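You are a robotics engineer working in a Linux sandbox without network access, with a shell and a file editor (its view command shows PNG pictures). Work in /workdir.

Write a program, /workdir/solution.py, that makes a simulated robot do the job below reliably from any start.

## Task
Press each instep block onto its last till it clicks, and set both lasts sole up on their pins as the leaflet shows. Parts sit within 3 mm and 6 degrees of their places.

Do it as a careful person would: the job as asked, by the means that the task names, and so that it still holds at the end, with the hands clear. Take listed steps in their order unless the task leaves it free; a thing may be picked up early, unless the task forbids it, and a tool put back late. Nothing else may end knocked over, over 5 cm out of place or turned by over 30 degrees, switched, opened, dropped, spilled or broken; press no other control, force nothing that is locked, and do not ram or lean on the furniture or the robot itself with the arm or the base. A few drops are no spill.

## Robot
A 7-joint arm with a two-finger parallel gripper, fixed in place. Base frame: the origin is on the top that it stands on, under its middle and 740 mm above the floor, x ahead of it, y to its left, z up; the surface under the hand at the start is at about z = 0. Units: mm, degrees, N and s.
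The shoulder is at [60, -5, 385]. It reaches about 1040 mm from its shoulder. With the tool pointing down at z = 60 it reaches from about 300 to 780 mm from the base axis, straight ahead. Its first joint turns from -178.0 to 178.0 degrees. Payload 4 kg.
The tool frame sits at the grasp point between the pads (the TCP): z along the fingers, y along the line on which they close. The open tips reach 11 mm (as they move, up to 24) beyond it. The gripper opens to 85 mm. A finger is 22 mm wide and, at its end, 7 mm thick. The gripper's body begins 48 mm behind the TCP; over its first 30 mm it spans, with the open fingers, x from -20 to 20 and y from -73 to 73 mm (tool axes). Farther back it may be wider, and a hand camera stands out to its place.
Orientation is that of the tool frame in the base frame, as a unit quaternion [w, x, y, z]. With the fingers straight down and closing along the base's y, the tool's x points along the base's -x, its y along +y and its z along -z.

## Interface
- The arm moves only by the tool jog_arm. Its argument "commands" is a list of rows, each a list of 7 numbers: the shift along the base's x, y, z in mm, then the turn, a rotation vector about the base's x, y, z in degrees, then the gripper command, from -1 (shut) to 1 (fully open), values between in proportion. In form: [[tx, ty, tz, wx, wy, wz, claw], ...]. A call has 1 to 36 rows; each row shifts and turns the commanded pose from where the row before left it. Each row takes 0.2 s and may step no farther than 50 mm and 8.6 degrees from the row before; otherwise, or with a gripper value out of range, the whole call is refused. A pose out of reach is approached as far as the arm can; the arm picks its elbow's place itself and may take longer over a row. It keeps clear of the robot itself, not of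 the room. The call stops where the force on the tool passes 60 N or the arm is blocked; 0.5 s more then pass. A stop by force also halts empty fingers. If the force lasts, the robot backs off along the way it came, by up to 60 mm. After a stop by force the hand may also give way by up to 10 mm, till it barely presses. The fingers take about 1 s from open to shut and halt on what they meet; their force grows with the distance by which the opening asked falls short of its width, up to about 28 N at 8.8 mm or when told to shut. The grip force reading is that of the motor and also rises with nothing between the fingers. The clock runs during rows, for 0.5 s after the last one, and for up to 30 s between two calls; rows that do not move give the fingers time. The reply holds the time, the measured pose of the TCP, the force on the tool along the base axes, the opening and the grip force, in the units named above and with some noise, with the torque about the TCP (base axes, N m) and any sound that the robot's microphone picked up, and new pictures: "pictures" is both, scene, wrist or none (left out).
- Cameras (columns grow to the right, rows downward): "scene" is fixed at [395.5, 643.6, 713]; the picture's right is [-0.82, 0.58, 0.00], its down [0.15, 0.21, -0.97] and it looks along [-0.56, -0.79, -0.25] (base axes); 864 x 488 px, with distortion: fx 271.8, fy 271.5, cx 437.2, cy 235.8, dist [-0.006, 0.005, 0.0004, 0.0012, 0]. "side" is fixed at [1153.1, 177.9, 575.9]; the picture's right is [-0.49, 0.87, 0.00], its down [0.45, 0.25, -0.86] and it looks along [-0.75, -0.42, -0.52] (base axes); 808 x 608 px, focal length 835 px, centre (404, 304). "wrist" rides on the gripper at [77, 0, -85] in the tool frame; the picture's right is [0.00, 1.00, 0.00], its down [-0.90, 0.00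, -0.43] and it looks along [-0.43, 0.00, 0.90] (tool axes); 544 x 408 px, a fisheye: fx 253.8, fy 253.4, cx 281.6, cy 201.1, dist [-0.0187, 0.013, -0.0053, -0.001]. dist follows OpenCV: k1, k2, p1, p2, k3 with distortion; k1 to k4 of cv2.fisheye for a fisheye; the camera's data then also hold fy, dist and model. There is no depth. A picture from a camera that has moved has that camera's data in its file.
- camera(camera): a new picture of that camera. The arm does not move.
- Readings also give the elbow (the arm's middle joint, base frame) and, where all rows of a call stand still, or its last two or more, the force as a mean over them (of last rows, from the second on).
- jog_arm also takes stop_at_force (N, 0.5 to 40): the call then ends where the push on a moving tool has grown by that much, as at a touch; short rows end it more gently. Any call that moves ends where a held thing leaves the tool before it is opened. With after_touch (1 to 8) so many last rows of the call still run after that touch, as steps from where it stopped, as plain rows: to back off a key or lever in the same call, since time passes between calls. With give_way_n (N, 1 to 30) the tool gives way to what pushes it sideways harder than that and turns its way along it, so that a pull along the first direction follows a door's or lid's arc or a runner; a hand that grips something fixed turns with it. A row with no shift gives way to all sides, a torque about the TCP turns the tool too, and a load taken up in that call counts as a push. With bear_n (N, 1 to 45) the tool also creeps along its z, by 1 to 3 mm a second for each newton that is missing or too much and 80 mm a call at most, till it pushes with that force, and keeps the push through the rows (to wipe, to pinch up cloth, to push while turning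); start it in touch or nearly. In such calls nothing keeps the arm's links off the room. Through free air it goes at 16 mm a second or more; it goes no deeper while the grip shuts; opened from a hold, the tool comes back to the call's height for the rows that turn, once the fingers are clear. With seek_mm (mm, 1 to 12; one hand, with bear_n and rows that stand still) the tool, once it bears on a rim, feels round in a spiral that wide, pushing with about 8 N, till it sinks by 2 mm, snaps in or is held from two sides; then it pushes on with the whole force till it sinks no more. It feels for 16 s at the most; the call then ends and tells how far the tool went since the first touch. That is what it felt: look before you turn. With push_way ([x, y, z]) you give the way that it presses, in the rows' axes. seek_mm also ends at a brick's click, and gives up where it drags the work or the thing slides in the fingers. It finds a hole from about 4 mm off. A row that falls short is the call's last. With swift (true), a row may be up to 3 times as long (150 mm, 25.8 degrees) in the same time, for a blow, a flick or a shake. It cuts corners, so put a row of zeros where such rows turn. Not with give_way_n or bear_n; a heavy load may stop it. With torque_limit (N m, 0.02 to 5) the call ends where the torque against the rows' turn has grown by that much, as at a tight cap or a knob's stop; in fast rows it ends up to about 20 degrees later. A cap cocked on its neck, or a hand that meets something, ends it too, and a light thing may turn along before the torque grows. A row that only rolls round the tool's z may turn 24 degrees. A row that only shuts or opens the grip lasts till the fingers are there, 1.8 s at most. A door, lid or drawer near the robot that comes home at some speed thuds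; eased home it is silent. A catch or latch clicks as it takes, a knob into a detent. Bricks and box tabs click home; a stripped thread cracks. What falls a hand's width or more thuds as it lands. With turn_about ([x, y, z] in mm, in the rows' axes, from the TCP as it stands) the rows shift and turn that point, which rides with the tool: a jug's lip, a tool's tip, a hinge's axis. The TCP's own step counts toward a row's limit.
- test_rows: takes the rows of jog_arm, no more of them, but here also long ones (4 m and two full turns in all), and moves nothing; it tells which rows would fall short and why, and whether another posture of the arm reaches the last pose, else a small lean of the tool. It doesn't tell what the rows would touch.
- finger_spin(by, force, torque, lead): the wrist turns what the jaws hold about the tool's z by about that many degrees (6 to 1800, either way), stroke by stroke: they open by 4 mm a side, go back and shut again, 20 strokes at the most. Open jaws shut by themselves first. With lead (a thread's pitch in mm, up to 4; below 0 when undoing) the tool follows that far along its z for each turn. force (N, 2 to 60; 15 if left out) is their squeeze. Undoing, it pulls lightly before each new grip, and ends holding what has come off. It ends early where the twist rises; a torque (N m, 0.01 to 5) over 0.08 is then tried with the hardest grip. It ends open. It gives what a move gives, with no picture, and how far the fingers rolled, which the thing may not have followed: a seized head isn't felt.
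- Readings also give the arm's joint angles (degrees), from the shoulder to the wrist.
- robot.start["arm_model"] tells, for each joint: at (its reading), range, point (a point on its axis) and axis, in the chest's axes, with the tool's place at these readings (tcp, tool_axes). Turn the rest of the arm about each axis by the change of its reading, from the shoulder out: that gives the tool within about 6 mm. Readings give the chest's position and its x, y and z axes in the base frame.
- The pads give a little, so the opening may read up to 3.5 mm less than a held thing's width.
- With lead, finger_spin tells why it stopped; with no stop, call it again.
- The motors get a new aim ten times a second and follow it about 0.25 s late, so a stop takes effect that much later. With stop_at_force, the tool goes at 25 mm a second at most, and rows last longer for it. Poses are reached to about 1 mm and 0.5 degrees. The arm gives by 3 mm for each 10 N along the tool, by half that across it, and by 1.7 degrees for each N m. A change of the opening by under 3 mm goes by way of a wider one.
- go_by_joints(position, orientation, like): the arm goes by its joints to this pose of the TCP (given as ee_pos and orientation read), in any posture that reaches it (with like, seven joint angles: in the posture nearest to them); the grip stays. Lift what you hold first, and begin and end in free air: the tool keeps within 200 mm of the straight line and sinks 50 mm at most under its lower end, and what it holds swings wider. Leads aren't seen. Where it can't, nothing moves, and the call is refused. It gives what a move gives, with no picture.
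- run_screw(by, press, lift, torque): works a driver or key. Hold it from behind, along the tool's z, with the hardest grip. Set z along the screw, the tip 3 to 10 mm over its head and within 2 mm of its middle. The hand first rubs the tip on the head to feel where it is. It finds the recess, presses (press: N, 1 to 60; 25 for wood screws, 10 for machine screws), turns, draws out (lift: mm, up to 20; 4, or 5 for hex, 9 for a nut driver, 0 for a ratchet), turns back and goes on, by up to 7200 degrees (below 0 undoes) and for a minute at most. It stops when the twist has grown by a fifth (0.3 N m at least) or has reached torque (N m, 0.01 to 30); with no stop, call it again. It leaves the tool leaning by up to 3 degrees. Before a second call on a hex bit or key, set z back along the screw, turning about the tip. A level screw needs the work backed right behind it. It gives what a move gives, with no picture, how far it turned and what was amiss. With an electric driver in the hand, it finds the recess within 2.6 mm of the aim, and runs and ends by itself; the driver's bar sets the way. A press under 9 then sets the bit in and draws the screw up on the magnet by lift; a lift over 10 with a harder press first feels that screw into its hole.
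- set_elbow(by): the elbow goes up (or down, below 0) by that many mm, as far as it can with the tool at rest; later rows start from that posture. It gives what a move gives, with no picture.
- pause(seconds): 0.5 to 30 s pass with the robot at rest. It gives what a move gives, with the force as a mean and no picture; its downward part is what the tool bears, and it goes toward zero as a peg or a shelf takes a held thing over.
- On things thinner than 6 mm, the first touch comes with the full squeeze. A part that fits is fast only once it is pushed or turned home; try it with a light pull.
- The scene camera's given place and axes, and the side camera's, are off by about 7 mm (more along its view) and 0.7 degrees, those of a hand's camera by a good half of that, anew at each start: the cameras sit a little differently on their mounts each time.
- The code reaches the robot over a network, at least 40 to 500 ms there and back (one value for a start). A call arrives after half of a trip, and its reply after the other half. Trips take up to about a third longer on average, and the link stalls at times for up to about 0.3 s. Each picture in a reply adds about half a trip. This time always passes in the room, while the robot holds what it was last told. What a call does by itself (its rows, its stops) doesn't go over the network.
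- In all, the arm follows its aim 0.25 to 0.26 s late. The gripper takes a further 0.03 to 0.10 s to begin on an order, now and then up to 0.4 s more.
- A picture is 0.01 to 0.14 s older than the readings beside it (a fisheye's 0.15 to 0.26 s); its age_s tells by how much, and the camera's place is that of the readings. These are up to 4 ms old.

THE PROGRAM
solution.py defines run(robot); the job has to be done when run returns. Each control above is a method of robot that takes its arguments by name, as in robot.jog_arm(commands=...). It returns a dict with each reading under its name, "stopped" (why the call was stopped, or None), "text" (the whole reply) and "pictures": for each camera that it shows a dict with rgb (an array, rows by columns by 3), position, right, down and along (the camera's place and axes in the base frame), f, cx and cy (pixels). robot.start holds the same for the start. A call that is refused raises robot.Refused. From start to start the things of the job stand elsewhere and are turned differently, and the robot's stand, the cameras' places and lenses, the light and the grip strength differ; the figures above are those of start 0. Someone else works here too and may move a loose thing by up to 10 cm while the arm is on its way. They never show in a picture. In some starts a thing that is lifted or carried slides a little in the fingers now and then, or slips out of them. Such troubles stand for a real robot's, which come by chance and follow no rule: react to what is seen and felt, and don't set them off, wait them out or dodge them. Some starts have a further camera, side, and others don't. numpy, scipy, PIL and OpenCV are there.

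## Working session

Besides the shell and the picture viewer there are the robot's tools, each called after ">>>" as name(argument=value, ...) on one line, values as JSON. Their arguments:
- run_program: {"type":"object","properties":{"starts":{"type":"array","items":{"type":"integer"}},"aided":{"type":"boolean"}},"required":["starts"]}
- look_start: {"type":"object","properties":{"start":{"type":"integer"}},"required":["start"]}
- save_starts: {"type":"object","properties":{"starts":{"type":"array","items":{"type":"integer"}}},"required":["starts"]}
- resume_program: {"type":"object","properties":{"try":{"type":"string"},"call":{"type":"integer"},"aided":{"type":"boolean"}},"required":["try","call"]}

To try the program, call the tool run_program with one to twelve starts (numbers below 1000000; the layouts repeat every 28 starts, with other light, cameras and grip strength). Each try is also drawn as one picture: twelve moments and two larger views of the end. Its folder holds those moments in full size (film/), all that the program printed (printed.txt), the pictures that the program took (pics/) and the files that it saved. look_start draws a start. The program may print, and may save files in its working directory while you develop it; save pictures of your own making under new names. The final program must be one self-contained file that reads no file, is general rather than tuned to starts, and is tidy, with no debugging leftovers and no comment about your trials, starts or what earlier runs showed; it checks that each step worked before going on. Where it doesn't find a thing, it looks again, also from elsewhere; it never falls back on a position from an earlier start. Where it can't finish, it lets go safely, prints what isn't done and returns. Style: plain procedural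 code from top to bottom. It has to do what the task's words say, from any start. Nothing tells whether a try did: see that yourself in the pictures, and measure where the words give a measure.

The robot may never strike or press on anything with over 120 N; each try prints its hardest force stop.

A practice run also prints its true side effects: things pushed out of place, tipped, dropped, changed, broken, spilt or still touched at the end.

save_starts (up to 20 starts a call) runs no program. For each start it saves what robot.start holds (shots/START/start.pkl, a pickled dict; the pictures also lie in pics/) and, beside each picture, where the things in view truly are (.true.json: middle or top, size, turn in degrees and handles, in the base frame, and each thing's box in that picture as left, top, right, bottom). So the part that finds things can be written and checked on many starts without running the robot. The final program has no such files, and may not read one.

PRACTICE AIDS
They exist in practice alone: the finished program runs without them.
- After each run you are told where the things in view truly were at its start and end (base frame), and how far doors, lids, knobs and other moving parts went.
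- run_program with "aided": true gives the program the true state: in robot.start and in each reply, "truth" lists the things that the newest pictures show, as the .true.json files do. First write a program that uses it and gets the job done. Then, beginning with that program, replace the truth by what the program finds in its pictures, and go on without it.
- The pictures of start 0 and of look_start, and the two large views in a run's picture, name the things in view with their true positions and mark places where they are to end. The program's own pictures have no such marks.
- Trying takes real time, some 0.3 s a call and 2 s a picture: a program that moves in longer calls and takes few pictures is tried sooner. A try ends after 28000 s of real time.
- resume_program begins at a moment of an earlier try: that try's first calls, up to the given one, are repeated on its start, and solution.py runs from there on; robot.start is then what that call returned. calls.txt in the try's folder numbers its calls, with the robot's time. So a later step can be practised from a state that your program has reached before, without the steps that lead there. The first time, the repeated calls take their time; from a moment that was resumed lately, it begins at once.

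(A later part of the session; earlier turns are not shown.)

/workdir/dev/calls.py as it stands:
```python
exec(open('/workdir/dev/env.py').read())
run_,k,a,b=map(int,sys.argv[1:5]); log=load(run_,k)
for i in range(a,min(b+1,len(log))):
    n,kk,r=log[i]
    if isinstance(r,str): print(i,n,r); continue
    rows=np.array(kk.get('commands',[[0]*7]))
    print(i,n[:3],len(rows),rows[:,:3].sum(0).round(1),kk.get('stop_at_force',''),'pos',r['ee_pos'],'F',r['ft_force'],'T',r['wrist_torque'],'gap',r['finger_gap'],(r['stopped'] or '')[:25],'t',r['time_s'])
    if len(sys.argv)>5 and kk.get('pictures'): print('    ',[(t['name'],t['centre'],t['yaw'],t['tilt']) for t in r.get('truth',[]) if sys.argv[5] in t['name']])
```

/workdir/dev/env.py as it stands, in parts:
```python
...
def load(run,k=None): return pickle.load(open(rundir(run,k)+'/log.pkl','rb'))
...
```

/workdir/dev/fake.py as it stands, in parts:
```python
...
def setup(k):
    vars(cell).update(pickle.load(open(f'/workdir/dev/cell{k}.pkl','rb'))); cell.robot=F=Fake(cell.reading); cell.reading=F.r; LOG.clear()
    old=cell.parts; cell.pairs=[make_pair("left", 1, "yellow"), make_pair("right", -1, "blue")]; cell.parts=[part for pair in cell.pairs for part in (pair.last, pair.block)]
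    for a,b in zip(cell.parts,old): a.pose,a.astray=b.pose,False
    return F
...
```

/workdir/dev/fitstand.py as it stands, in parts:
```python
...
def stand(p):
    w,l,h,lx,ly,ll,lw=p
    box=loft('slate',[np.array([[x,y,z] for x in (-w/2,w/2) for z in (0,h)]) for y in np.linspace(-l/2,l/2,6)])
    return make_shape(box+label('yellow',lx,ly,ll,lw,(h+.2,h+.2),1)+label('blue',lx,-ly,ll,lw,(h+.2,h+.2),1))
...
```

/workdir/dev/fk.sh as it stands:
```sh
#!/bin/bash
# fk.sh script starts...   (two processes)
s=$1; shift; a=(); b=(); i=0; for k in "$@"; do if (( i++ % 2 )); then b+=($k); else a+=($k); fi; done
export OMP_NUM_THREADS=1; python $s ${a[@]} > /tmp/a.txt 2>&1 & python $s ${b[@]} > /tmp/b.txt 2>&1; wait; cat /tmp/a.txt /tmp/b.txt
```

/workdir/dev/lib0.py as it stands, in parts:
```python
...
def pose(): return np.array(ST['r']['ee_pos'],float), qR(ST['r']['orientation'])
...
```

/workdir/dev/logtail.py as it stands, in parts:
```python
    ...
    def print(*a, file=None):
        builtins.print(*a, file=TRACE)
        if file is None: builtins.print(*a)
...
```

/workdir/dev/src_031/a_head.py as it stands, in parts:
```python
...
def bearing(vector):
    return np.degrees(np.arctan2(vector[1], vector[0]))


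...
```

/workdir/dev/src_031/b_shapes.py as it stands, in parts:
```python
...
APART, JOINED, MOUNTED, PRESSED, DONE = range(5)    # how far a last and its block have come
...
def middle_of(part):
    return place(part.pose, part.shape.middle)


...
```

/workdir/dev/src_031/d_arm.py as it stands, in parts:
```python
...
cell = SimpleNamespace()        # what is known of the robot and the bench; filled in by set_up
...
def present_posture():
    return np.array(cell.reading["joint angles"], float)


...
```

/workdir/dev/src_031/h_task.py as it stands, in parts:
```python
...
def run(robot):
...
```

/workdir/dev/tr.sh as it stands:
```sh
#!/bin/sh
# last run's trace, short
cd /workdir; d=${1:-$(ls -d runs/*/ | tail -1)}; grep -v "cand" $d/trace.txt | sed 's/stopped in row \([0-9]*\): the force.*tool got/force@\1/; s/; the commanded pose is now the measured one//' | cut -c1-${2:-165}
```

View /workdir/runs/031_start14/film.png

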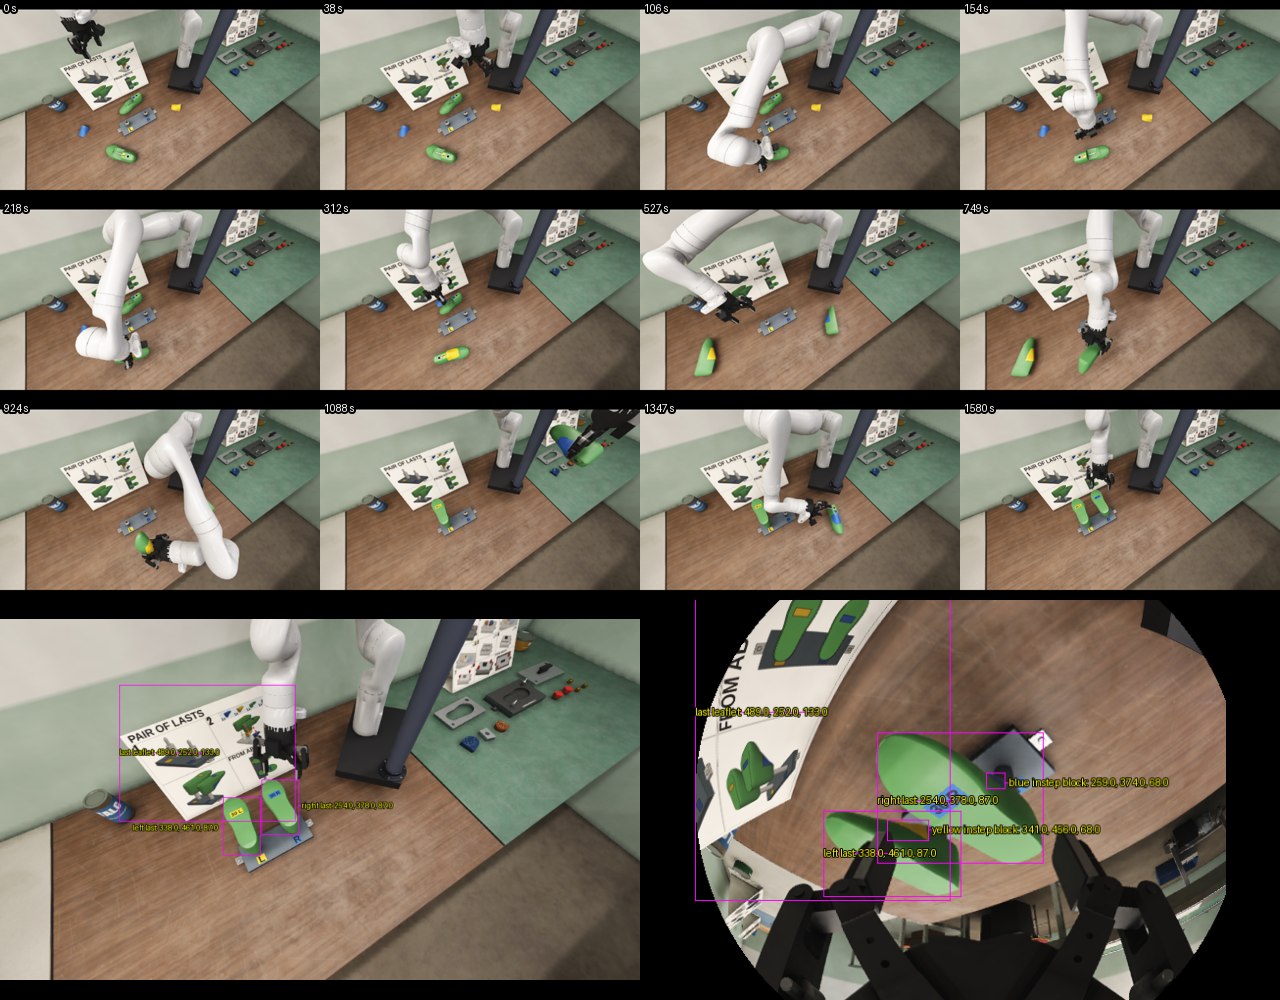

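```bash
cd /workdir; sh dev/tr.sh runs/031_start15 150 | grep -v "level\| block \(yellow\|blue\)\|touch" | sed -n 1,45p; python dev/calls.py 31 15 1 24 | cut -c1-200
```

```text
    0 STEP survey
survey: a move was refused: it found no way there; nothing moved
   25 STEP survey
   65 STEP join yellow
   69 track yellow block 0.97 [386. 110.  16.] err [-0.8  0.2 -0.2] yaw 0.3 tilt 0.0/0
   75 gap 48.0
   78 grip yellow block 0.93 [283. 606. 122.] err [ 0.3 -0.1  0.8] yaw 0.1 tilt 0.3/0 [-0.57  0.89 -0.1   0.33 -0.38  0.  ] 1 True
   78 track left last 0.97 [328. 593.  35.] err [-0.3  0.2  0.3] yaw -0.4 tilt 0.0/0
   84 -- jog_arm None ['heard: snap'] 48.0
   84 seat True 0.61 [-0.4, -1.7, 7.2]
   87 track left last 0.92 [329. 595.  35.] err [-0.6 -0.6  0.3] yaw -0.5 tilt 0.0/0
   87 STEP join blue
   91 track right last 0.92 [357. 267.  35.] err [-0.3  0.   0.3] yaw -0.4 tilt 0.0/0
   93 -- jog_arm force@7 [] 85.3
join: the hand was stopped: force@7
   93 STEP let_go
   95 STEP join blue
  104 track right last 0.99 [417. 214.  35.] err [0.  0.6 0.3] yaw 0.4 tilt 0.0/0
  107 gap 59.7
  110 grip right last 0.88 [491.  10.  70.] err [-0.4 -0.9 -0.3] yaw -0.1 tilt 0.3/1 [-0.48 -0.94  0.29 -0.37 -0.31  0.02] 1 True
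  114 -- jog_arm force@6 [] 59.7
  123 track blue block 1.00 [284. 722.  16.] err [-0.9 -0.5 -0.2] yaw -0.0 tilt 0.0/0
  127 gap 53.0
  129 grip blue block 0.92 [286. 721.  50.] err [ 0.5  0.1 -0.1] yaw 0.5 tilt 0.6/0 [-0.69  0.15  0.25  0.36 -0.47 21.55] 2 True
  131 grip blue block 0.94 [ 89. 490.  51.] err [ 0.2 -0.1 -0.1] yaw 0.1 tilt 0.5/1 [ 0.18  0.14  0.15 -0.19  0.27 -0.16] 1 True
  133 -- jog_arm force@6 [] 52.5
  138 track blue block 0.99 [ 91. 491.  16.] err [-0.3  0.9 -0.2] yaw 0.2 tilt 0.0/0
  141 gap 48.0
  144 grip blue block 0.86 [489.  45. 123.] err [0.2 0.4 0.2] yaw -0.4 tilt 1.0/0 [-0.07 -0.71 -0.23 -0.22  0.76  0.36] 1 True
  144 track right last 0.90 [490.  10.  35.] err [-0.8  0.5  0.3] yaw -0.0 tilt 0.0/0
  149 -- jog_arm None ['heard: snap'] 48.0
  149 seat True 0.33 [-2.3, -1.0, 9.4]
  152 track right last 0.84 [490.   9.  35.] err [-0.9 -0.3  0.3] yaw -0.2 tilt 0.0/0
  152 STEP mount yellow
  159 track left last 0.88 [329. 595.  35.] err [-0.6 -0.4  0.3] yaw -0.4 tilt 0.0/0
  163 gap 57.3
  167 grip left last 0.60 [331. 211. 130.] err [ 0.  -0.4  0.5] yaw -147.1 tilt 90.4/90 [0.39 1.2  0.44 0.18 0.38 0.09] 7 True
  172 -- jog_arm force@5 [] 57.3
  179 gap 58.9
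  182 grip left last 0.72 [311. 464. 141.] err [ 0.5 -0.8  0.8] yaw 179.9 tilt 179.2/179 [-0.11  0.85  1.21  0.24 -0.78  0.75] 1 True
  184 pin -0.5 [2.7, -2.4, 2.2] [-0.02, 0.03, 0.03]
  186 STEP mount blue
  192 track right last 0.91 [490.  10.  35.] err [-0.9 -0.1  0.3] yaw -0.1 tilt 0.0/0
  198 gap 57.1
  201 grip right last 0.67 [491.  11. 130.] err [-0.1  0.   0.8] yaw 154.6 tilt 90.6/90 [-0.07 -1.15 -0.61  0.18  0.27 -0.01] 1 True
1 jog 2 [0. 0. 0.]  pos [-47.5, 423.4, 331.6] F [-0.1, 0.5, -0.1] T [-0.01, -0.03, 0.03] gap 85.2  t 1.3
2 go_ 1 [0 0 0]  pos [-37.8, 414.2, 303.6] F [0.7, 0.1, 0.5] T [0.02, -0.02, -0.02] gap 85.2  t 4.9
3 go_ 1 [0 0 0]  pos [-22.0, 361.0, 366.0] F [-0.7, 0.4, -0.1] T [-0.03, 0.01, -0.02] gap 85.2  t 6.9
4 go_ 1 [0 0 0]  pos [-16.0, 300.6, 430.1] F [-0.9, 0.2, -0.4] T [0.03, -0.04, 0.03] gap 85.2  t 9.0
5 jog 2 [0. 0. 0.]  pos [-16.2, 300.8, 430.2] F [-1.1, -1.3, -0.2] T [0.03, 0.02, 0.0] gap 85.2  t 10.2
6 go_ 1 [0 0 0]  pos [18.8, 368.5, 433.5] F [-0.7, -0.5, -1.0] T [0.05, 0.01, 0.04] gap 85.2  t 14.8
7 go_ 1 [0 0 0]  pos [77.0, 435.7, 417.5] F [0.4, 0.0, -0.9] T [0.03, -0.01, -0.03] gap 85.2  t 17.9
8 go_ 1 [0 0 0]  pos [153.0, 493.8, 387.1] F [0.2, 0.4, -0.9] T [-0.02, 0.01, 0.01] gap 85.2  t 21.2
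9 go_ 1 [0 0 0]  pos [237.4, 535.7, 359.4] F [-0.4, -0.1, 0.2] T [-0.01, 0.04, -0.01] gap 85.2  t 24.4
10 go_ 1 [0 0 0]  pos [317.4, 569.0, 354.6] F [0.8, 0.4, 0.8] T [0.03, 0.01, 0.0] gap 85.2  t 27.7
11 jog 2 [0. 0. 0.]  pos [317.4, 568.9, 354.8] F [-0.1, -0.8, 0.0] T [0.0, -0.02, 0.01] gap 85.2  t 28.9
12 go_ 1 [0 0 0]  pos [309.0, 474.5, 253.6] F [0.0, 0.3, 0.8] T [-0.02, -0.04, 0.02] gap 85.2  t 32.1
13 go_ 1 [0 0 0]  pos [246.1, 338.7, 182.1] F [-0.3, 0.2, -0.1] T [0.01, 0.0, -0.01] gap 85.2  t 34.7
14 jog 2 [0. 0. 0.]  pos [246.2, 338.9, 181.9] F [0.2, -0.1, -0.1] T [-0.04, -0.03, 0.0] gap 85.2  t 35.9
15 go_ 1 [0 0 0]  pos [255.4, 361.4, 179.6] F [0.2, 0.3, 0.4] T [0.01, 0.03, 0.01] gap 85.2  t 40.0
16 go_ 1 [0 0 0]  pos [264.8, 381.2, 182.3] F [0.2, -0.3, 0.3] T [0.01, 0.06, 0.01] gap 85.2  t 43.3
17 go_ 1 [0 0 0]  pos [278.2, 397.5, 189.4] F [-0.1, 0.7, -0.8] T [-0.01, -0.01, 0.02] gap 85.2  t 46.6
18 go_ 1 [0 0 0]  pos [295.7, 407.8, 203.3] F [-0.9, 0.1, -0.2] T [-0.03, -0.03, 0.01] gap 85.2  t 50.0
19 go_ 1 [0 0 0]  pos [317.9, 411.9, 221.5] F [0.1, 0.5, 0.3] T [0.02, -0.03, -0.03] gap 85.2  t 53.3
20 go_ 1 [0 0 0]  pos [346.3, 405.4, 243.1] F [0.4, 0.3, 0.3] T [0.03, -0.01, -0.02] gap 85.2  t 56.7
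21 jog 2 [0. 0. 0.]  pos [346.3, 405.4, 243.3] F [1.1, 1.4, -0.3] T [-0.03, 0.02, -0.01] gap 85.2  t 58.0
22 go_ 1 [0 0 0]  pos [348.3, 272.5, 237.3] F [-1.2, 0.5, 1.2] T [0.04, -0.04, 0.01] gap 85.2  t 61.5
23 go_ 1 [0 0 0]  pos [345.9, 171.8, 323.0] F [0.2, 0.2, 0.5] T [0.02, 0.01, -0.02] gap 85.2  t 64.7
24 go_ 1 [0 0 0]  pos [315.3, 110.6, 390.3] F [0.9, -0.3, 0.0] T [0.0, 0.01, -0.03] gap 85.2  t 68.1
```

```bash
cd /workdir; sh dev/tr.sh runs/031_start19 150 | grep -v " block \(yellow\|blue\)\|touch\|check" | sed -n 1,250p
```

```text
    0 STEP survey
   33 STEP join yellow
   38 track yellow block 0.88 [ 137. -254.   16.] err [ 0.1  0.3 -0.2] yaw -0.8 tilt 0.0/0
   42 gap 45.7
   43 level 13 58.7
   45 grip yellow block 0.99 [  50. -430.   53.] err [-0.3  0.3  0. ] yaw -0.1 tilt 0.8/0 [0.1  1.25 0.34 0.51 0.66 0.17] 1 True
   50 -- jog_arm force@4 [] 45.7
   55 track yellow block 0.94 [  51. -429.   16.] err [-0.1  0.5 -0.2] yaw -0.1 tilt 0.0/0
   59 gap 48.0
   60 level 30 134.52
   61 -- jog_arm stopped in row 14: the held thing left the tool [] 0.0
join: the yellow block slipped out of the fingers
   61 STEP let_go
   62 STEP join blue
   68 track blue block 0.88 [ 807. -285.   16.] err [-0.5  0.4 -0.2] yaw 0.4 tilt 0.0/0
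   74 gap 0.1
join: the fingers missed the blue block
   74 STEP let_go
   76 STEP join yellow
   88 track yellow block 0.92 [ 146. -341.   16.] err [-0.2  1.1 -0.2] yaw -0.3 tilt 0.0/0
   92 gap 48.5
   93 -- jog_arm stopped in row 6: the held thing left the tool [] 0.0
join: the yellow block slipped out of the fingers
   93 STEP let_go
   95 STEP join blue
  106 track blue block 1.00 [ 828. -277.   16.] err [-0.5 -0.5 -0.2] yaw 0.8 tilt 0.0/0
  109 gap 45.7
  110 level 13 59.6
  112 grip blue block 0.89 [ 692. -150.   50.] err [-0.1  0.2 -0.6] yaw 0.2 tilt 0.1/0 [ 0.42 -0.63  0.68 -0.13  0.13  0.84] 1 True
  116 -- jog_arm force@6 [] 45.7
  124 track blue block 1.00 [ 689. -150.   16.] err [-0.1  1.2 -0.2] yaw 0.1 tilt 0.0/0
  129 gap 48.4
  130 level 46 134.6
  133 grip blue block 0.93 [ 324. -307.  122.] err [-0.2  0.5  0.9] yaw 0.2 tilt 2.2/2 [-0.11  0.01 -0.35 -1.61  1.16  0.43] 1 True
  133 track right last 0.95 [ 353. -329.   35.] err [-1.   0.4  0.3] yaw 0.5 tilt 0.0/0
  137 -- jog_arm None ['heard: snap'] 47.7
  137 seat True 0.54 [-0.4, 3.4, 10.2]
  140 track right last 0.87 [ 353. -328.   35.] err [-0.4 -0.2  0.3] yaw 0.5 tilt 0.0/0
  140 STEP join yellow
  152 track yellow block 0.88 [ 145. -348.   16.] err [ 0.3  1.  -0.2] yaw -0.5 tilt 0.0/0
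  156 gap 48.0
  157 level 26 134.59
  159 grip yellow block 0.92 [ 585. -342.  124.] err [ 0.1 -0.3  0.7] yaw 0.0 tilt 0.7/0 [ 0.14  0.94 -0.84  0.41  0.46  0.02] 1 True
  159 track left last 0.00 [ 611. -324.   35.] err [-67.9   7.5   0.3] yaw 2.8 tilt 0.0/0
join: the left last is no longer where it was
  159 STEP let_go
  160 grip yellow block 0.91 [ 585. -342.  124.] err [ 0.1 -0.4  0.7] yaw -0.0 tilt 0.6/0 [-0.03  0.03 -0.05 -0.1  -0.06  0.06] 1 True
  160 level 20 129.5
  162 grip yellow block 0.94 [529. -33.  51.] err [-0.1 -0.3  1.4] yaw -0.7 tilt 1.1/2 [ 0.16 -0.42  0.5   0.84  0.63  0.  ] 1 True
  163 -- jog_arm force@4 [] 39.7
let_go: the hand was stopped: force@4
  163 STEP set_down_anyhow
set_down_anyhow: the yellow block slipped out of the fingers
  164 STEP let_go
  166 STEP join yellow
  178 track left last 0.97 [ 679. -332.   35.] err [-0.  -0.   0.3] yaw -0.1 tilt 0.0/0
  184 gap 58.0
  185 level 8 60.56
join: the left last slipped out of the fingers
  186 STEP let_go
  188 STEP join yellow
  205 track yellow block 1.00 [521. -36.  16.] err [-0.1 -1.2 -0.2] yaw -0.2 tilt 0.0/0
  210 gap 47.9
  211 level 18 129.3
  213 grip yellow block 0.97 [ 658. -279.  122.] err [-0.5  0.   1. ] yaw -0.1 tilt 1.1/1 [-1.51  1.05 -0.57  0.25  1.06 -0.69] 1 True
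  213 track left last 1.00 [ 673. -252.   35.] err [-0.6  0.1  0.3] yaw -0.1 tilt 0.0/0
  217 -- jog_arm None ['heard: snap'] 47.9
  217 seat True 0.67 [-1.7, 0.9, 5.7]
  220 track left last 0.80 [ 674. -252.   35.] err [-0.3 -0.1  0.3] yaw -0.0 tilt 0.0/0
  220 STEP mount blue
  228 track right last 0.91 [ 353. -328.   35.] err [ 0.2 -0.3  0.3] yaw 0.5 tilt 0.0/0
  233 gap 57.0
  234 level 37 139.17
  237 grip right last 0.49 [569. -38. 132.] err [ 1.1 -5.2  3.1] yaw 178.2 tilt 94.6/90 [-2.68 -1.37 -3.79 -0.71  4.82  0.05] 7 True
  240 -- jog_arm force@3 [] 57.0
  245 gap 58.1
  246 level 31 167.72
  247 -- jog_arm stopped in row 17: the held thing left the tool [] 0.0
mount: the right last slipped out of the fingers
  247 STEP let_go
  249 STEP mount blue
  257 track right last 0.98 [ 593. -105.   23.] err [-0.8  0.1  0.8] yaw 179.7 tilt 155.9/156
  263 gap 57.2
  264 level 15 103.15
  266 grip right last 0.86 [545. -25.  24.] err [ 0.2 -0.4  0.4] yaw 179.5 tilt 157.1/157 [-28.31  -0.26 -26.37  -0.81   0.19  -1.94] 1 True
  270 -- jog_arm force@7 [] 54.6
  283 track right last 0.91 [531. -28.  24.] err [ 0.7 -0.   1.4] yaw -180.0 tilt 155.8/156
  287 gap 58.4
  288 level 25 167.72
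  289 -- jog_arm stopped in row 23: the held thing left the tool [] 0.0
mount: the right last slipped out of the fingers
  289 STEP let_go
  290 STEP mount blue
  295 turn right last (0, -0.97, 0.23) (0, 0.52, -0.85) 0
  295 turn right last (0, -0.97, 0.23) (0, -0.52, -0.85) 222
  300 track right last 0.91 [ 437. -115.   33.] err [ 0.1 -0.1  0.5] yaw -160.5 tilt 108.6/109
  304 gap 68.6
  305 level 26 121.75
  307 grip right last 0.82 [532. -29.  81.] err [-0.2 -0.3  0.4] yaw -0.3 tilt 30.4/32 [0.16 0.96 0.2  1.28 0.32 0.09] 1 True
  310 -- jog_arm force@6 [] 68.6
  325 track right last 0.92 [535. -43.  35.] err [-1.4  0.5  0.3] yaw -0.2 tilt 0.0/0
  331 gap 57.2
  332 level 29 109.7
  334 grip right last 0.53 [570. -29. 129.] err [0.2 1.1 0.9] yaw 153.9 tilt 90.7/90 [ 0.12 -1.23 -0.3   0.11  0.55 -0.16] 7 True
  337 -- jog_arm force@4 [] 57.2
  342 gap 58.5
  343 level 43 167.72
  344 -- jog_arm stopped in row 36: the held thing left the tool [] 0.2
mount: the right last slipped out of the fingers
  344 STEP let_go
  345 STEP mount yellow
  352 track left last 0.87 [ 674. -251.   35.] err [-0.1  0.7  0.3] yaw -0.0 tilt 0.0/0
  356 gap 56.7
  357 level 29 109.7
  359 grip left last 0.51 [612. -28. 136.] err [-1.2 -1.7  1.4] yaw -157.0 tilt 92.2/90 [-6.6   0.15  2.05 -2.8   2.27  0.77] 7 True
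  362 -- jog_arm force@4 [] 55.7
  366 gap 58.7
  367 level 30 167.72
  370 grip left last 0.74 [ 515. -264.  137.] err [-0.1 -0.5  1.2] yaw -179.6 tilt 176.3/176 [-1.43  0.6  -0.44  0.52  3.46  1.07] 1 True
  373 pin 0.05 [0.8, -1.8, 2.9] [0.1, 0.04, 0.03]
  375 STEP mount blue
  380 turn right last (0, -0.97, 0.23) (0, 0.52, -0.85) 0
  380 turn right last (0, -0.97, 0.23) (0, -0.52, -0.85) 222
  384 track right last 0.83 [463. -66.  27.] err [-0.4 -0.6 -0.4] yaw -169.2 tilt 102.4/104
  390 gap 69.0
  391 level 21 88.36
  392 -- jog_arm stopped in row 24: the held thing left the tool [] 0.0
mount: the right last slipped out of the fingers
  392 STEP let_go
  394 STEP mount blue
  402 turn right last (0, -0.97, 0.23) (0, 0.52, -0.85) 0
  402 turn right last (0, -0.97, 0.23) (0, -0.52, -0.85) 222
  407 track right last 0.88 [ 460. -135.   28.] err [-0.8 -0.2  0.9] yaw -169.5 tilt 102.7/104
  413 gap 68.8
  414 level 19 184.03
  416 grip right last 0.74 [490. -32.  79.] err [0.  0.7 0.2] yaw -0.2 tilt 30.9/33 [-1.2   1.79  0.61  1.05  0.17  0.26] 1 True
  419 -- jog_arm force@7 [] 68.8
  438 track right last 0.88 [487. -17.  35.] err [0.5 0.9 0.3] yaw 0.4 tilt 0.0/0
  444 gap 56.8
  446 grip right last 0.80 [488. -15.  44.] err [0.3 0.7 0.9] yaw 0.2 tilt 0.7/1 [-0.89 -1.15 24.37 -0.87  0.26  0.56] 1 True
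mount: the right last slid in the fingers
  446 STEP let_go
  447 grip right last 0.80 [488. -15.  44.] err [1.3 0.7 0.8] yaw 0.2 tilt 0.7/1 [-0.02 -0.02  0.07  0.   -0.    0.01] 1 True
  447 level 5 86.43
  449 grip right last 0.81 [489. -30.  70.] err [ 0.7 -0.2  1.3] yaw -0.2 tilt 0.2/1 [-0.05  0.16  0.    0.09  0.01 -0.05] 1 True
  453 -- jog_arm force@5 [] 52.9
  456 STEP mount blue
  459 track right last 0.87 [489. -30.  35.] err [-0.2  0.6  0.3] yaw 0.1 tilt 0.0/0
  465 gap 56.7
  467 grip right last 0.76 [486. -29.  48.] err [0.4 0.1 0.2] yaw -0.5 tilt 0.6/0 [ 1.44 -1.26 22.64 -0.29  0.46 -0.3 ] 1 True
mount: the right last slid in the fingers
  467 STEP let_go
  468 grip right last 0.77 [486. -29.  47.] err [0.3 0.1 0.2] yaw -0.5 tilt 0.5/0 [ 0.01 -0.01  0.05  0.04 -0.07 -0.03] 1 True
  468 level 5 84.69
  470 grip right last 0.80 [491. -30.  69.] err [ 0.5 -0.2  1. ] yaw 0.1 tilt 0.2/1 [-0.27 -0.09 -0.11 -0.08 -0.03  0.14] 1 True
  473 -- jog_arm force@5 [] 53.5
  476 STEP mount blue
  479 track right last 0.88 [490. -30.  35.] err [0.4 0.1 0.3] yaw -0.1 tilt 0.0/0
  483 gap 57.2
  484 level 32 164.29
  485 -- jog_arm None ['heard: pop'] 50.4
mount: the blue block popped off its last
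  485 STEP let_go
  488 -- jog_arm force@13 [] 50.4
  492 STEP join blue
  505 turn blue block (0.44, 0, 0.9) (-0.6, 0, -0.8) 0
  505 turn blue block (0.44, 0, 0.9) (0.82, 0, -0.57) 63
  505 turn blue block (0.44, 0, 0.9) (0, 0.7, -0.7) 0
  505 turn blue block (0.44, 0, 0.9) (0, -0.7, -0.7) 0
  515 track blue block 0.87 [ 592. -146.    5.] err [-0.2  0.3  0.9] yaw 180.0 tilt 153.4/153
  518 gap 48.6
  520 grip blue block 0.62 [ 586. -143.   31.] err [ 1.9  0.7 -0.9] yaw 173.9 tilt 154.9/151 [ 0.61 -2.18 -6.61 -0.83 -1.51  1.17] 2 True
  520 level 9 168.68
  522 grip blue block 0.71 [ 690. -151.   38.] err [ 1.5  0.6 -2.5] yaw 173.5 tilt 155.3/149 [ 0.01 -0.06 -1.07  0.81 -1.54  0.36] 1 True
  525 -- jog_arm force@7 [] 48.6
  532 turn blue block (0.44, 0, 0.9) (-0.6, 0, -0.8) 0
  532 turn blue block (0.44, 0, 0.9) (0.82, 0, -0.57) 63
  540 track blue block 1.00 [ 686. -150.    5.] err [-0.6  0.7  1. ] yaw 179.4 tilt 153.4/153
  546 gap 48.9
  547 level 23 81.71
  548 -- jog_arm stopped in row 25: the held thing left the tool [] 0.1
join: the blue block slipped out of the fingers
  548 STEP let_go
  549 STEP join blue
  555 turn blue block (0.44, 0, 0.9) (-0.6, 0, -0.8) 0
  555 turn blue block (0.44, 0, 0.9) (0.82, 0, -0.57) 60
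  555 turn blue block (0.44, 0, 0.9) (0, 0.7, -0.7) 0
  555 turn blue block (0.44, 0, 0.9) (0, -0.7, -0.7) 0
  559 track blue block 0.98 [696. -42.   5.] err [ 0.2 -0.   1.4] yaw 179.1 tilt 153.5/153
  562 gap 49.4
  563 level 10 60.6
  565 grip blue block 0.97 [690. -68.  38.] err [ 0.1 -0.4  0. ] yaw -179.9 tilt 154.4/154 [-0.58 -0.7  -0.96  0.28 -0.66  0.11] 1 True
  569 -- jog_arm force@6 [] 49.4
  578 turn blue block (0.44, 0, 0.9) (-0.6, 0, -0.8) 0
  578 turn blue block (0.44, 0, 0.9) (0.82, 0, -0.57) 63
  586 track blue block 0.98 [688. -69.   5.] err [-0.7  0.9  1.2] yaw -180.0 tilt 153.1/153
  590 gap 49.8
  591 level 33 176.63
  592 -- jog_arm stopped in row 12: the held thing left the tool [] 0.1
join: the blue block slipped out of the fingers
  592 STEP let_go
  593 STEP join blue
  606 track blue block 0.97 [ 695. -108.   16.] err [-0.5 -0.5 -0.2] yaw 0.5 tilt 0.0/0
  610 gap 47.1
  611 -- jog_arm stopped in row 6: the held thing left the tool [] 0.1
join: the blue block slipped out of the fingers
  611 STEP let_go
  613 STEP join blue
  622 track blue block 0.95 [ 699. -108.   16.] err [-1.3 -0.1 -0.2] yaw 0.7 tilt 0.0/0
  626 gap 47.6
  627 level 24 129.3
  629 grip blue block 0.66 [562.  41. 113.] err [-0.8 -0.   0.2] yaw -0.1 tilt 6.5/8 [ 4.05  0.34  8.13 -3.65  4.67  0.41] 1 True
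  629 track right last 0.97 [565.  -1.  35.] err [-0.9  0.8  0.3] yaw -0.4 tilt 0.0/0
  630 -- jog_arm stopped in row 4: the held thing left the tool [] 0.0
join: the blue block slipped out of the fingers
  630 STEP let_go
  632 STEP join blue
  638 track right last 0.93 [565.  -1.  35.] err [-0.8  0.8  0.3] yaw -0.4 tilt 0.0/0
  644 gap 54.5
  646 grip right last 0.79 [567.  -1.  33.] err [ 0.1  1.4 -1.1] yaw -0.5 tilt 1.6/0 [-0.82 -0.7  35.88  0.03 -1.55  2.46] 7 True
join: the right last slid in the fingers
  646 STEP let_go
  647 grip right last 0.80 [567.  -1.  33.] err [-0.1  1.3 -1.2] yaw -0.5 tilt 1.4/0 [ 0.24 -0.21  0.22  0.14  0.12 -0.12] 1 True
  647 level 10 141.34
  648 -- jog_arm stopped in row 4: the held thing left the tool [] 0.1
let_go: the right last slipped out of the fingers
  648 STEP set_down_anyhow
  650 STEP join blue
  659 track right last 0.89 [565.  -5.  35.] err [-0.8  0.6  0.3] yaw -0.0 tilt 0.0/0
  663 gap 54.7
  664 level 10 139.25
  666 grip right last 0.74 [690. -72.  70.] err [-0.2  0.9 -0.6] yaw 0.6 tilt 0.9/1 [ 0.3  -1.19  0.72  0.11 -0.67 -0.2 ] 1 True
  670 -- jog_arm force@7 [] 54.7
  679 turn blue block (0.44, 0, 0.9) (-0.6, 0, -0.8) 0
  679 turn blue block (0.44, 0, 0.9) (0.82, 0, -0.57) 63
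  686 track blue block 1.00 [450.  88.   5.] err [-1.  -1.1  1.2] yaw 179.6 tilt 153.2/153
  690 gap 49.3
  691 level 26 79.44
  693 grip blue block 0.94 [492. -31.  68.] err [-0.5 -0.1  0.1] yaw 0.1 tilt 55.1/55 [-1.37 -1.   -0.94  0.37 -0.29 -0.38] 1 True
  696 -- jog_arm force@6 [] 49.3
  709 track blue block 1.00 [489. -27.  16.] err [-0.5  0.2 -0.2] yaw 0.4 tilt 0.0/0
  714 gap 48.0
  715 level 27 129.3
  717 grip blue block 0.88 [ 689. -107.  120.] err [-0.  -0.2  0.7] yaw -0.4 tilt 2.5/2 [ 0.39 -1.15  1.95 -0.28  2.29 -0.13] 1 True
  717 track right last 1.00 [689. -71.  35.] err [-0.1 -0.2  0.3] yaw 0.2 tilt 0.0/0
  721 -- jog_arm None ['heard: snap'] 46.4
  721 seat True 0.65 [-0.9, 0.4, 8.1]
  724 track right last 0.87 [689. -71.  35.] err [0.1 0.2 0.3] yaw 0.1 tilt 0.0/0
  724 STEP mount blue
  730 track right last 0.93 [688. -70.  35.] err [-0.7  0.9  0.3] yaw 0.1 tilt 0.0/0
```

```bash
cd /workdir; cat > /tmp/q.py <<'E'
exec(open('/workdir/dev/env.py').read())
log=load(31,15)
for i in range(22,36):
    n,k,r=log[i]
    print(i,n,np.round(k.get('like',0)),np.round(k.get('position',0)), r if isinstance(r,str) else (np.round(r['joint angles']),r['elbow']))
print(log[0][2]['arm_model']['range'])
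import glob
for d in sorted(glob.glob('/workdir/runs/0[23]*/log.pkl')):
    if int(d.split('/')[3][:3])<29: continue
    L=pickle.load(open(d,'rb'))
    for i,(n,k,r) in enumerate(L):
        if isinstance(r,str): print(d.split('/')[3],i,np.round(k.get('like',0)),np.round(k.get('position',0)),r[:60])
E
python /tmp/q.py; sh dev/tr.sh runs/031_start16 150 | grep -v "level\| block \(yellow\|blue\)\|touch" | tail -45
```

```text
22 go_by_joints [ 50.  48.  21.  78. -18.  91. 130.] [348. 273. 237.] (array([ 47.,  47.,  17.,  79., -16.,  90., 128.]), [272.0, 221.7, 671.6])
23 go_by_joints [ 70.  38.  68.  97. -28.  88. 127.] [346. 172. 323.] (array([ 71.,  35.,  67.,  99., -26.,  87., 126.]), [146.7, 227.7, 725.5])
24 go_by_joints [ 91.  27. 115. 116. -38.  86. 124.] [315. 110. 390.] (array([ 96.,  26., 121., 118., -36.,  86., 125.]), [56.5, 190.6, 759.2])
25 jog_arm 0 0 (array([ 96.,  26., 121., 118., -36.,  86., 125.]), [56.5, 190.6, 759.2])
26 go_by_joints [ 92.  26. 107. 112. -38.  90. 121.] [302. 148. 398.] it found no way there; nothing moved
27 jog_arm 0 0 (array([ 96.,  26., 121., 118., -36.,  86., 125.]), [56.5, 190.6, 759.2])
28 go_by_joints [ 88.  18. 111. 115. -37.  85. 120.] [320.  99. 404.] (array([ 91.,  19., 119., 117., -36.,  87., 123.]), [74.5, 137.2, 782.9])
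29 go_by_joints [ 95.   5.  93. 108. -21.  77. 107.] [337. 121. 413.] (array([ 94.,  17., 107., 109., -30.,  85., 124.]), [66.5, 127.2, 785.9])
30 go_by_joints [104.  13.  96. 102. -13.  80. 108.] [344. 123. 430.] (array([114.,  11., 106., 104., -10.,  80., 107.]), [38.9, 83.0, 797.1])
31 jog_arm 0 0 (array([114.,  11., 106., 104., -11.,  80., 107.]), [38.9, 83.0, 797.1])
32 go_by_joints [ 87.   5.  47. 102.  -4.  78.  96.] [277. 222. 414.] (array([ 91.,   3.,  50., 103.,  -3.,  78.,  95.]), [68.4, 23.9, 803.3])
33 go_by_joints [ 68.   0.  -0. 102.   0.  78.  90.] [174. 288. 430.] (array([ 88.,  -0.,  20., 102.,   0.,  78.,  90.]), [65.0, -0.0, 807.9])
34 jog_arm 0 0 (array([ 88.,  -0.,  20., 102.,   0.,  78.,  90.]), [65.0, -0.0, 807.9])
35 go_by_joints [85.  9. 21. 92. -4. 79. 43.] [199. 352. 434.] (array([86.,  9., 22., 92., -4., 79., 44.]), [71.5, 67.0, 800.4])
[[-175.0, 175.0], [-126.0, 126.0], [-175.0, 175.0], [2.0, 145.0], [-175.0, 175.0], [-117.0, 117.0], [-175.0, 175.0]]
029_start1 81 [-29.  41. -25. 127. -74.  -4.  59.] [484. -16. 115.] it found no way there; nothing moved
031_start14 151 [ 59.  35.   6. 115. -63.  18. -73.] [303. 456. 178.] it found no way there; nothing moved
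031_start14 152 [ 53.  50. -18.  99. -85.  -7. -77.] [319. 605. 147.] it found no way there; nothing moved
031_start14 155 [ 59.  35.   6. 115. -63.  18. -73.] [303. 456. 178.] it found no way there; nothing moved
031_start14 170 [ 44.  57. -40.  98. -43.   4.  -6.] [152. 652. 168.] it found no way there; nothing moved
031_start14 253 [ 72.  25.   3. 130. -68.  26. -72.] [ 84. 398. 203.] it found no way there; nothing moved
031_start15 26 [ 92.  26. 107. 112. -38.  90. 121.] [302. 148. 398.] it found no way there; nothing moved
  151 gap 56.9
  153 grip left last 0.87 [639. 321.  36.] err [ 0.1 -1.3  1.2] yaw -0.3 tilt 0.3/0 [ 8.67  0.62 33.56 -0.03  0.09 -0.22] 7 True
mount: the left last slid in the fingers
  153 STEP let_go
  154 grip left last 0.87 [639. 321.  35.] err [ 0.1 -1.3  1.2] yaw -0.4 tilt 0.3/0 [-0.01 -0.04  0.02  0.01 -0.01  0.01] 1 True
  156 grip left last 0.77 [609. 329.  70.] err [ 0.4 -0.6  0.3] yaw -0.1 tilt 0.5/1 [ 0.12  0.15  0.14  0.01 -0.25  0.03] 1 True
  158 -- jog_arm force@6 [] 47.7
  161 STEP mount yellow
  164 track left last 0.84 [611. 331.  35.] err [ 0.7 -0.9  0.3] yaw 0.4 tilt 0.0/0
  168 gap 57.1
  171 grip left last 0.60 [450. 370. 130.] err [0.9 0.6 0.7] yaw 165.5 tilt 90.6/90 [-0.04  0.41 -0.3   0.11  0.73 -0.18] 1 True
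  174 -- jog_arm force@5 [] 57.1
  178 gap 58.9
  182 grip left last 0.65 [514. 143. 142.] err [-0.4 -0.7  1. ] yaw 179.9 tilt 179.0/179 [-0.34  0.36  1.3   0.94 -0.23  0.73] 7 True
  187 pin -0.52 [1.8, -1.8, 2.5] [0.01, 0.0, 0.01]
  189 STEP mount blue
  194 track right last 0.86 [490.  28.  35.] err [-0.4  0.3  0.3] yaw 0.0 tilt 0.0/0
  199 gap 58.4
  202 grip right last 0.61 [368. 332.  69.] err [-0.5  0.4  0.8] yaw 0.1 tilt 1.4/1 [-0.11 -1.47 -0.07 -0.58 -1.14  0.17] 1 True
  207 -- jog_arm force@5 [] 58.4
  213 track right last 0.84 [371. 330.  35.] err [-0.6  0.5  0.3] yaw 0.2 tilt 0.0/0
  216 gap 57.0
  219 grip right last 0.52 [367. 289. 130.] err [-1.1  0.6  0.6] yaw -8.1 tilt 89.3/90 [ 0.6  -1.85  1.29 -0.12 -0.29  0.36] 7 True
  222 -- jog_arm force@5 [] 57.0
  229 gap 58.4
  232 grip right last 0.59 [430.  55. 135.] err [-0.3 -0.5 -0.3] yaw -179.8 tilt 178.1/177 [-4.8  -1.44 -2.72 -0.19  1.67 -0.91] 7 True
  236 pin -1.04 [1.8, -1.0, 3.1] [0.01, 0.05, 0.02]
  238 STEP press_home yellow
  242 -- jog_arm force@10 [] 0.0
  242 press 1.18 [0.3, 0.4, -0.1]
  244 STEP press_home blue
  251 -- jog_arm force@11 [] 0.0
  251 press 0.78 [-0.3, -0.3, 0.5]
  253 STEP check yellow
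  258 check left last 0.93 [520. 149.  87.] err [-0.   0.2  1.3] yaw -179.8 tilt 176.1/176 8.16 [ 0.38  0.94  0.51 -0.57  0.2   0.04]
check: the left last sat 8 degrees askew and has been turned
  266 STEP let_go
  267 STEP press_home yellow
  271 -- jog_arm force@11 [] 0.1
  271 press 1.08 [0.2, -0.1, 1.4]
  273 STEP check blue
  280 check right last 0.93 [431.  59.  87.] err [ 0.4  0.5 -0.1] yaw 179.5 tilt 176.4/176 0.43 [-0.34  1.06  0.17 -0.25 -0.34 -0.  ]
  280 STEP check yellow
  286 check left last 0.97 [514. 142.  87.] err [-0.1 -0.9  0.3] yaw 179.8 tilt 176.3/176 -0.23 [-0.03  0.41  0.53 -0.77  0.19  0.05]
calls 286 pics 42 cpu 63 sim 733.9
```

```bash
cd /workdir; cat > dev/f2.py <<'E'
__name__='x'
exec(open('/workdir/dev/fake.py').read())
_go=go_to
def go_to(plan):
    q=present_posture(); _go(plan)
    if cell.held or 1: print('   ',cell.held and cell.held.name, 'level' if plan.way is not None else 'joints',q.round(),'->',present_posture().round(),plan.pose[:3,3].round(),'cost %.0f'%plan.cost)
_m=mount
def mount(p): print('mount',p.colour,middle_of(p.last).round(),'stand',cell.stand[:3,3].round(),bearing(cell.stand[:,0]).round()); _m(p)
def press_home(p): p.stage=DONE
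for k in map(int,sys.argv[1:]):
    print(k); F=setup(k); run(F)
E
bash dev/fk.sh dev/f2.py 14 27 13 15 | grep -A100 "^mount\|^[0-9]" | cut -c1-170
```

```text
14
    None joints [ 33.  27.  -8.  77.   4.  76. 139.] -> [ 74.  70.   0.  39.  -0.  71. 105.] [255. 664. 121.] cost 13
    left last level [ 74.  74.  -0.  40.  -0.  66. 105.] -> [ 84.  74.  27.  45. -28.  66. -34.] [228. 660.  61.] cost 67
    None joints [ 84.  71.  27.  44. -28.  70. -34.] -> [ 47.  70. -82. 132.  80.  71.  11.] [ 34. 308. 118.] cost 80
    yellow block level [ 49.  78. -74. 133.  92.  70.   7.] -> [ 56.  76. -70.  59.  67.  81. -81.] [176. 631. 129.] cost 46
    None joints [ 57.  77. -70.  49.  67.  84. -73.] -> [  45.   70.    0.   41.  -12.   58. -132.] [547. 570. 115.] cost 43
    blue block level [  47.   79.    0.   32.  -12.   59. -133.] -> [ 67.  56. -22.  96.   7.  32. -85.] [ 63. 489.  59.] cost 79
    None joints [ 63.  52. -24.  96.   6.  38. -84.] -> [ 90.  46.   0.  98.  -0.  37. -90.] [ 57. 489. 118.] cost 40
    blue block level [ 90.  53.  -0.  98.  -0.  29. -90.] -> [  72.   49.   30.   95.  -32.   45. -151.] [356. 403. 129.] cost 17
mount yellow [210. 650.  35.] stand [251. 463.   0.] -45.0
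    None joints [  73.   44.   30.  103.  -32.   41. -149.] -> [ 89.  57.  -0.  80.  41.  36. -91.] [190. 639. 112.] cost 17
    left last level [ 86.  64.  -0.  73.  42.  34. -89.] -> [ 94.  79. -34.  66.  86. 100.  31.] [138. 570. 110.] cost 107
    left last level [ 40. 101. -86.  40.  32.  93. 104.] -> [  23.   55.  -41.   90.    9.   42. -100.] [324. 475. 161.] cost 82
mount blue [334. 371.  35.] stand [251. 463.   0.] -45.0
    None joints [ 17.  52. -43.  89.   8.  47. -97.] -> [  74.   43.   30.  114.  -45.   29. -135.] [318. 347. 123.] cost 29
    right last level [  68.   50.   22.  113.  -52.   22. -130.] -> [ 81.  58.  -3.  82.  -2.  43. -51.] [108. 540.  63.] cost 74
    None joints [ 80.  53.  -3.  81.  -2.  49. -51.] -> [  87.   51.  -26.  104.   73.   48. -134.] [ 70. 519. 112.] cost 21
    right last joints [  85.   58.  -22.  100.   79.   44. -135.] -> [ 93.  81. -49.  89. 101. 108.  20.] [ 57. 533. 110.] cost 628
    right last joints [ 51. 103. -96.  36.  43. 106. 108.] -> [ 46.  38.   0. 115. 131. -37. 131.] [240. 391. 161.] cost 536
    None joints [ 43.  34.   3. 113. 136. -44. 130.] -> [ 50.  35.  -0.  90. -19.  51.  82.] [342. 452. 249.] cost 22
13
    None joints [ -41.   18.    4.   96.   -1.   66. -134.] -> [-68.  34.  -0. 133.  -0.  13. -78.] [ 176. -285.  117.] cost 72
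    yellow block level [-68.  45.  -0. 133.  -0.   2. -78.] -> [-35.  57. -54.  98.  55.  56.  56.] [544. -30. 129.] cost 56
    None joints [-31.  55. -55.  99.  54.  56.  51.] -> [-20.  36.  -0. 124.  -0.  20.  48.] [ 392. -121.  121.] cost 25
    right last level [-20.  45.  -0. 125.  -0.  10.  48.] -> [-54.  52.  -0.  99.   1.  30.  53.] [ 350. -390.   61.] cost 86
    None joints [-54.  47.  -1.  98.   1.  35.  53.] -> [23. 67.  0. 49. -9. 52. 35.] [725. 327. 115.] cost 38
    blue block level [24. 75.  0. 40. -9. 52. 34.] -> [16. 55. -8. 94. -9. 20. 48.] [573. 253.  59.] cost 45
    None joints [15. 49. -8. 97. -9. 23. 49.] -> [26. 53. -0. 78.  0. 49. 34.] [574. 255. 118.] cost 11
    blue block level [26. 59.  0. 78.  0. 42. 34.] -> [-59.  41.   1. 105.  -1.  34.  60.] [ 291. -390.  129.] cost 51
mount yellow [539.   8.  35.] stand [428.  75.   0.] -45.0
    None joints [-55.  42.   1. 100.  -1.  38.  56.] -> [-25.  53. -13.  91. -20.  49. 127.] [542. -14. 112.] cost 15
    left last level [-21.  58. -14.  94. -21.  40. 127.] -> [84. 80. 42. 72. 11. 71. 53.] [454. 283. 110.] cost 79
    left last level [-10.  73. -23.  83. -35.  65. 143.] -> [ 24.  58.  47.  86. -51.  84.  -7.] [500.  87. 161.] cost 49
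mount blue [ 330. -390.   35.] stand [428.  75.   0.] -45.0
    None joints [ 19.  58.  47.  78. -49.  90.  -9.] -> [-37.  63.  60. 115. -91.  75. 147.] [ 307. -390.  112.] cost 33
    right last joints [-34.  69.  54. 112. -99.  71. 146.] -> [-81.  69.  10.  87. -53.  85. -15.] [ 296. -345.  110.] cost 579
    right last level [  17.   91.   65.   95.  -20.   55. -102.] -> [-13.  43.  -1. 102. -16.  59. -22.] [416.   2. 161.] cost 28
    None joints [-14.  42.   0.  94. -14.  68. -22.] -> [ 12.  21.  -0. 116.   7.  28. -17.] [501.  74. 249.] cost 9
27
    None joints [-39.  48. -68.  91.  46.  73. 144.] -> [-76.  40. -16. 129.  -7.  27. 145.] [ 227. -193.  113.] cost 84
    yellow block level [-72.  50. -16. 134.  -8.  13. 144.] -> [-37.  53. -16. 106.   3.  38. 143.] [ 408. -108.   59.] cost 90
    None joints [-39.  50. -17. 102.   3.  47. 144.] -> [-17.  37.   0. 123.  -0.  20. 137.] [ 406. -105.  118.] cost 38
    yellow block level [-17.  46.   0. 123.  -0.  11. 137.] -> [63. 47.  7. 92. -7. 42. 94.] [328. 439. 129.] cost 39
    None joints [67. 46.  7. 91. -8. 43. 90.] -> [67. 73. -0. 31.  0. 75. 53.] [340. 649. 118.] cost 76
    blue block joints [67. 78.  0. 32.  0. 70. 53.] -> [  14.   33.    0.  128.    0.   19. -135.] [380.  79. 129.] cost 568
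mount yellow [295. 460.  35.] stand [250. 305.   0.] 0.0
    None joints [   8.   30.   -1.  133.    1.   17. -132.] -> [ 45.  53.   0.  90. 144. -49. -51.] [314. 448. 112.] cost 29
    left last level [ 48.  58.  -2.  91. 141. -42. -51.] -> [ 67.  94.  68. 106. 152. -36. -88.] [491. -77. 110.] cost 132
    left last joints [-33.  75.   9.  66. 136. -97. -21.] -> [ 44.  47.   0.  90. -21.  64. -32.] [293. 364. 161.] cost 532
mount blue [360.  46.  35.] stand [250. 305.   0.] 0.0
    None joints [ 42.  48.   1.  82. -19.  72. -32.] -> [  44.   49.   27.  111.   -6.   46. -138.] [372.  65. 112.] cost 20
    right last level [  40.   55.   25.  117.   -7.   33. -136.] -> [-52.  78. -40.  78.  -8.  73. -49.] [489. -23. 110.] cost 94
    right last level [  54.   71.   29.  100.   35.   51. -147.] -> [  2.  52. -50. 106.  21.  58. -60.] [293. 246. 161.] cost 28
    None joints [  1.  51. -51.  98.  20.  67. -56.] -> [ 67.  24.  -0. 110.  22.  41. -83.] [300. 365. 249.] cost 14
15
    None joints [ 94.  22. -15.  94.   6.  65.  70.] -> [ 18.  36.   0. 127.   0.  17.  21.] [381. 105. 117.] cost 47
    yellow block level [ 18.  46.   0. 128.   0.   7.  21.] -> [ 52.  66. -29.  52.  28.  68.  89.] [368. 582. 129.] cost 36
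    None joints [ 55.  64. -29.  55.  28.  67.  85.] -> [ 43.  40.  -0. 112.   0.  28.  21.] [365. 284. 121.] cost 19
    right last level [ 43.  48.   0. 113.   0.  20.  21.] -> [ 19.  54.  25. 100. -37.  34. -33.] [540.  32.  61.] cost 97
    None joints [ 21.  50.  28.  99. -34.  40. -35.] -> [  67.   80.   10.   19.  -25.   79. -100.] [299. 709. 115.] cost 143
    blue block level [  68.   87.   10.   12.  -25.   78. -102.] -> [ 81.  59.  -4.  82.  -3.  53. -21.] [ 87. 487.  59.] cost 108
    None joints [ 80.  57.  -3.  77.  -3.  60. -21.] -> [ 87.  45.  -0.  98.   0.  36. -27.] [ 86. 485. 118.] cost 24
    blue block level [ 87.  52.  -0.  99.   0.  29. -27.] -> [-19.  49. -34.  97.  37.  45.  88.] [551.  14. 129.] cost 55
mount yellow [328. 594.  35.] stand [250. 405.   0.] 0.0
    None joints [-16.  47. -34. 101.  36.  44.  83.] -> [  80.   66.   -0.   57.   30.   63. -111.] [306. 600. 112.] cost 29
    left last level [  77.   70.    1.   58.   32.   58. -110.] -> [ 94.  79. -34.  66.  85. 100.  31.] [138. 570. 110.] cost 129
    left last joints [ 40. 101. -86.  40.  32.  93. 104.] -> [ 51.  55.   0.  72. -22.  72. -41.] [293. 465. 161.] cost 527
mount blue [530.  50.  35.] stand [250. 405.   0.] 0.0
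    None joints [ 49.  56.   1.  63. -21.  80. -41.] -> [ 52.  53.  39. 110.  -8.  23. -79.] [519.  70. 112.] cost 21
    right last level [ 43.  59.  34. 108.  -8.  15. -77.] -> [-38.  71. -18.  83. -31.  73. -32.] [489.  17. 110.] cost 75
    right last level [  68.   80.   48.   95.    6.   51. -123.] -> [ 26.  49. -28.  93.   1.  60. -49.] [293. 346. 161.] cost 28
    None joints [ 24.  49. -28.  85.   1.  68. -47.] -> [ 68.  30.  -0. 100.  15.  39. -49.] [301. 459. 249.] cost 10
```

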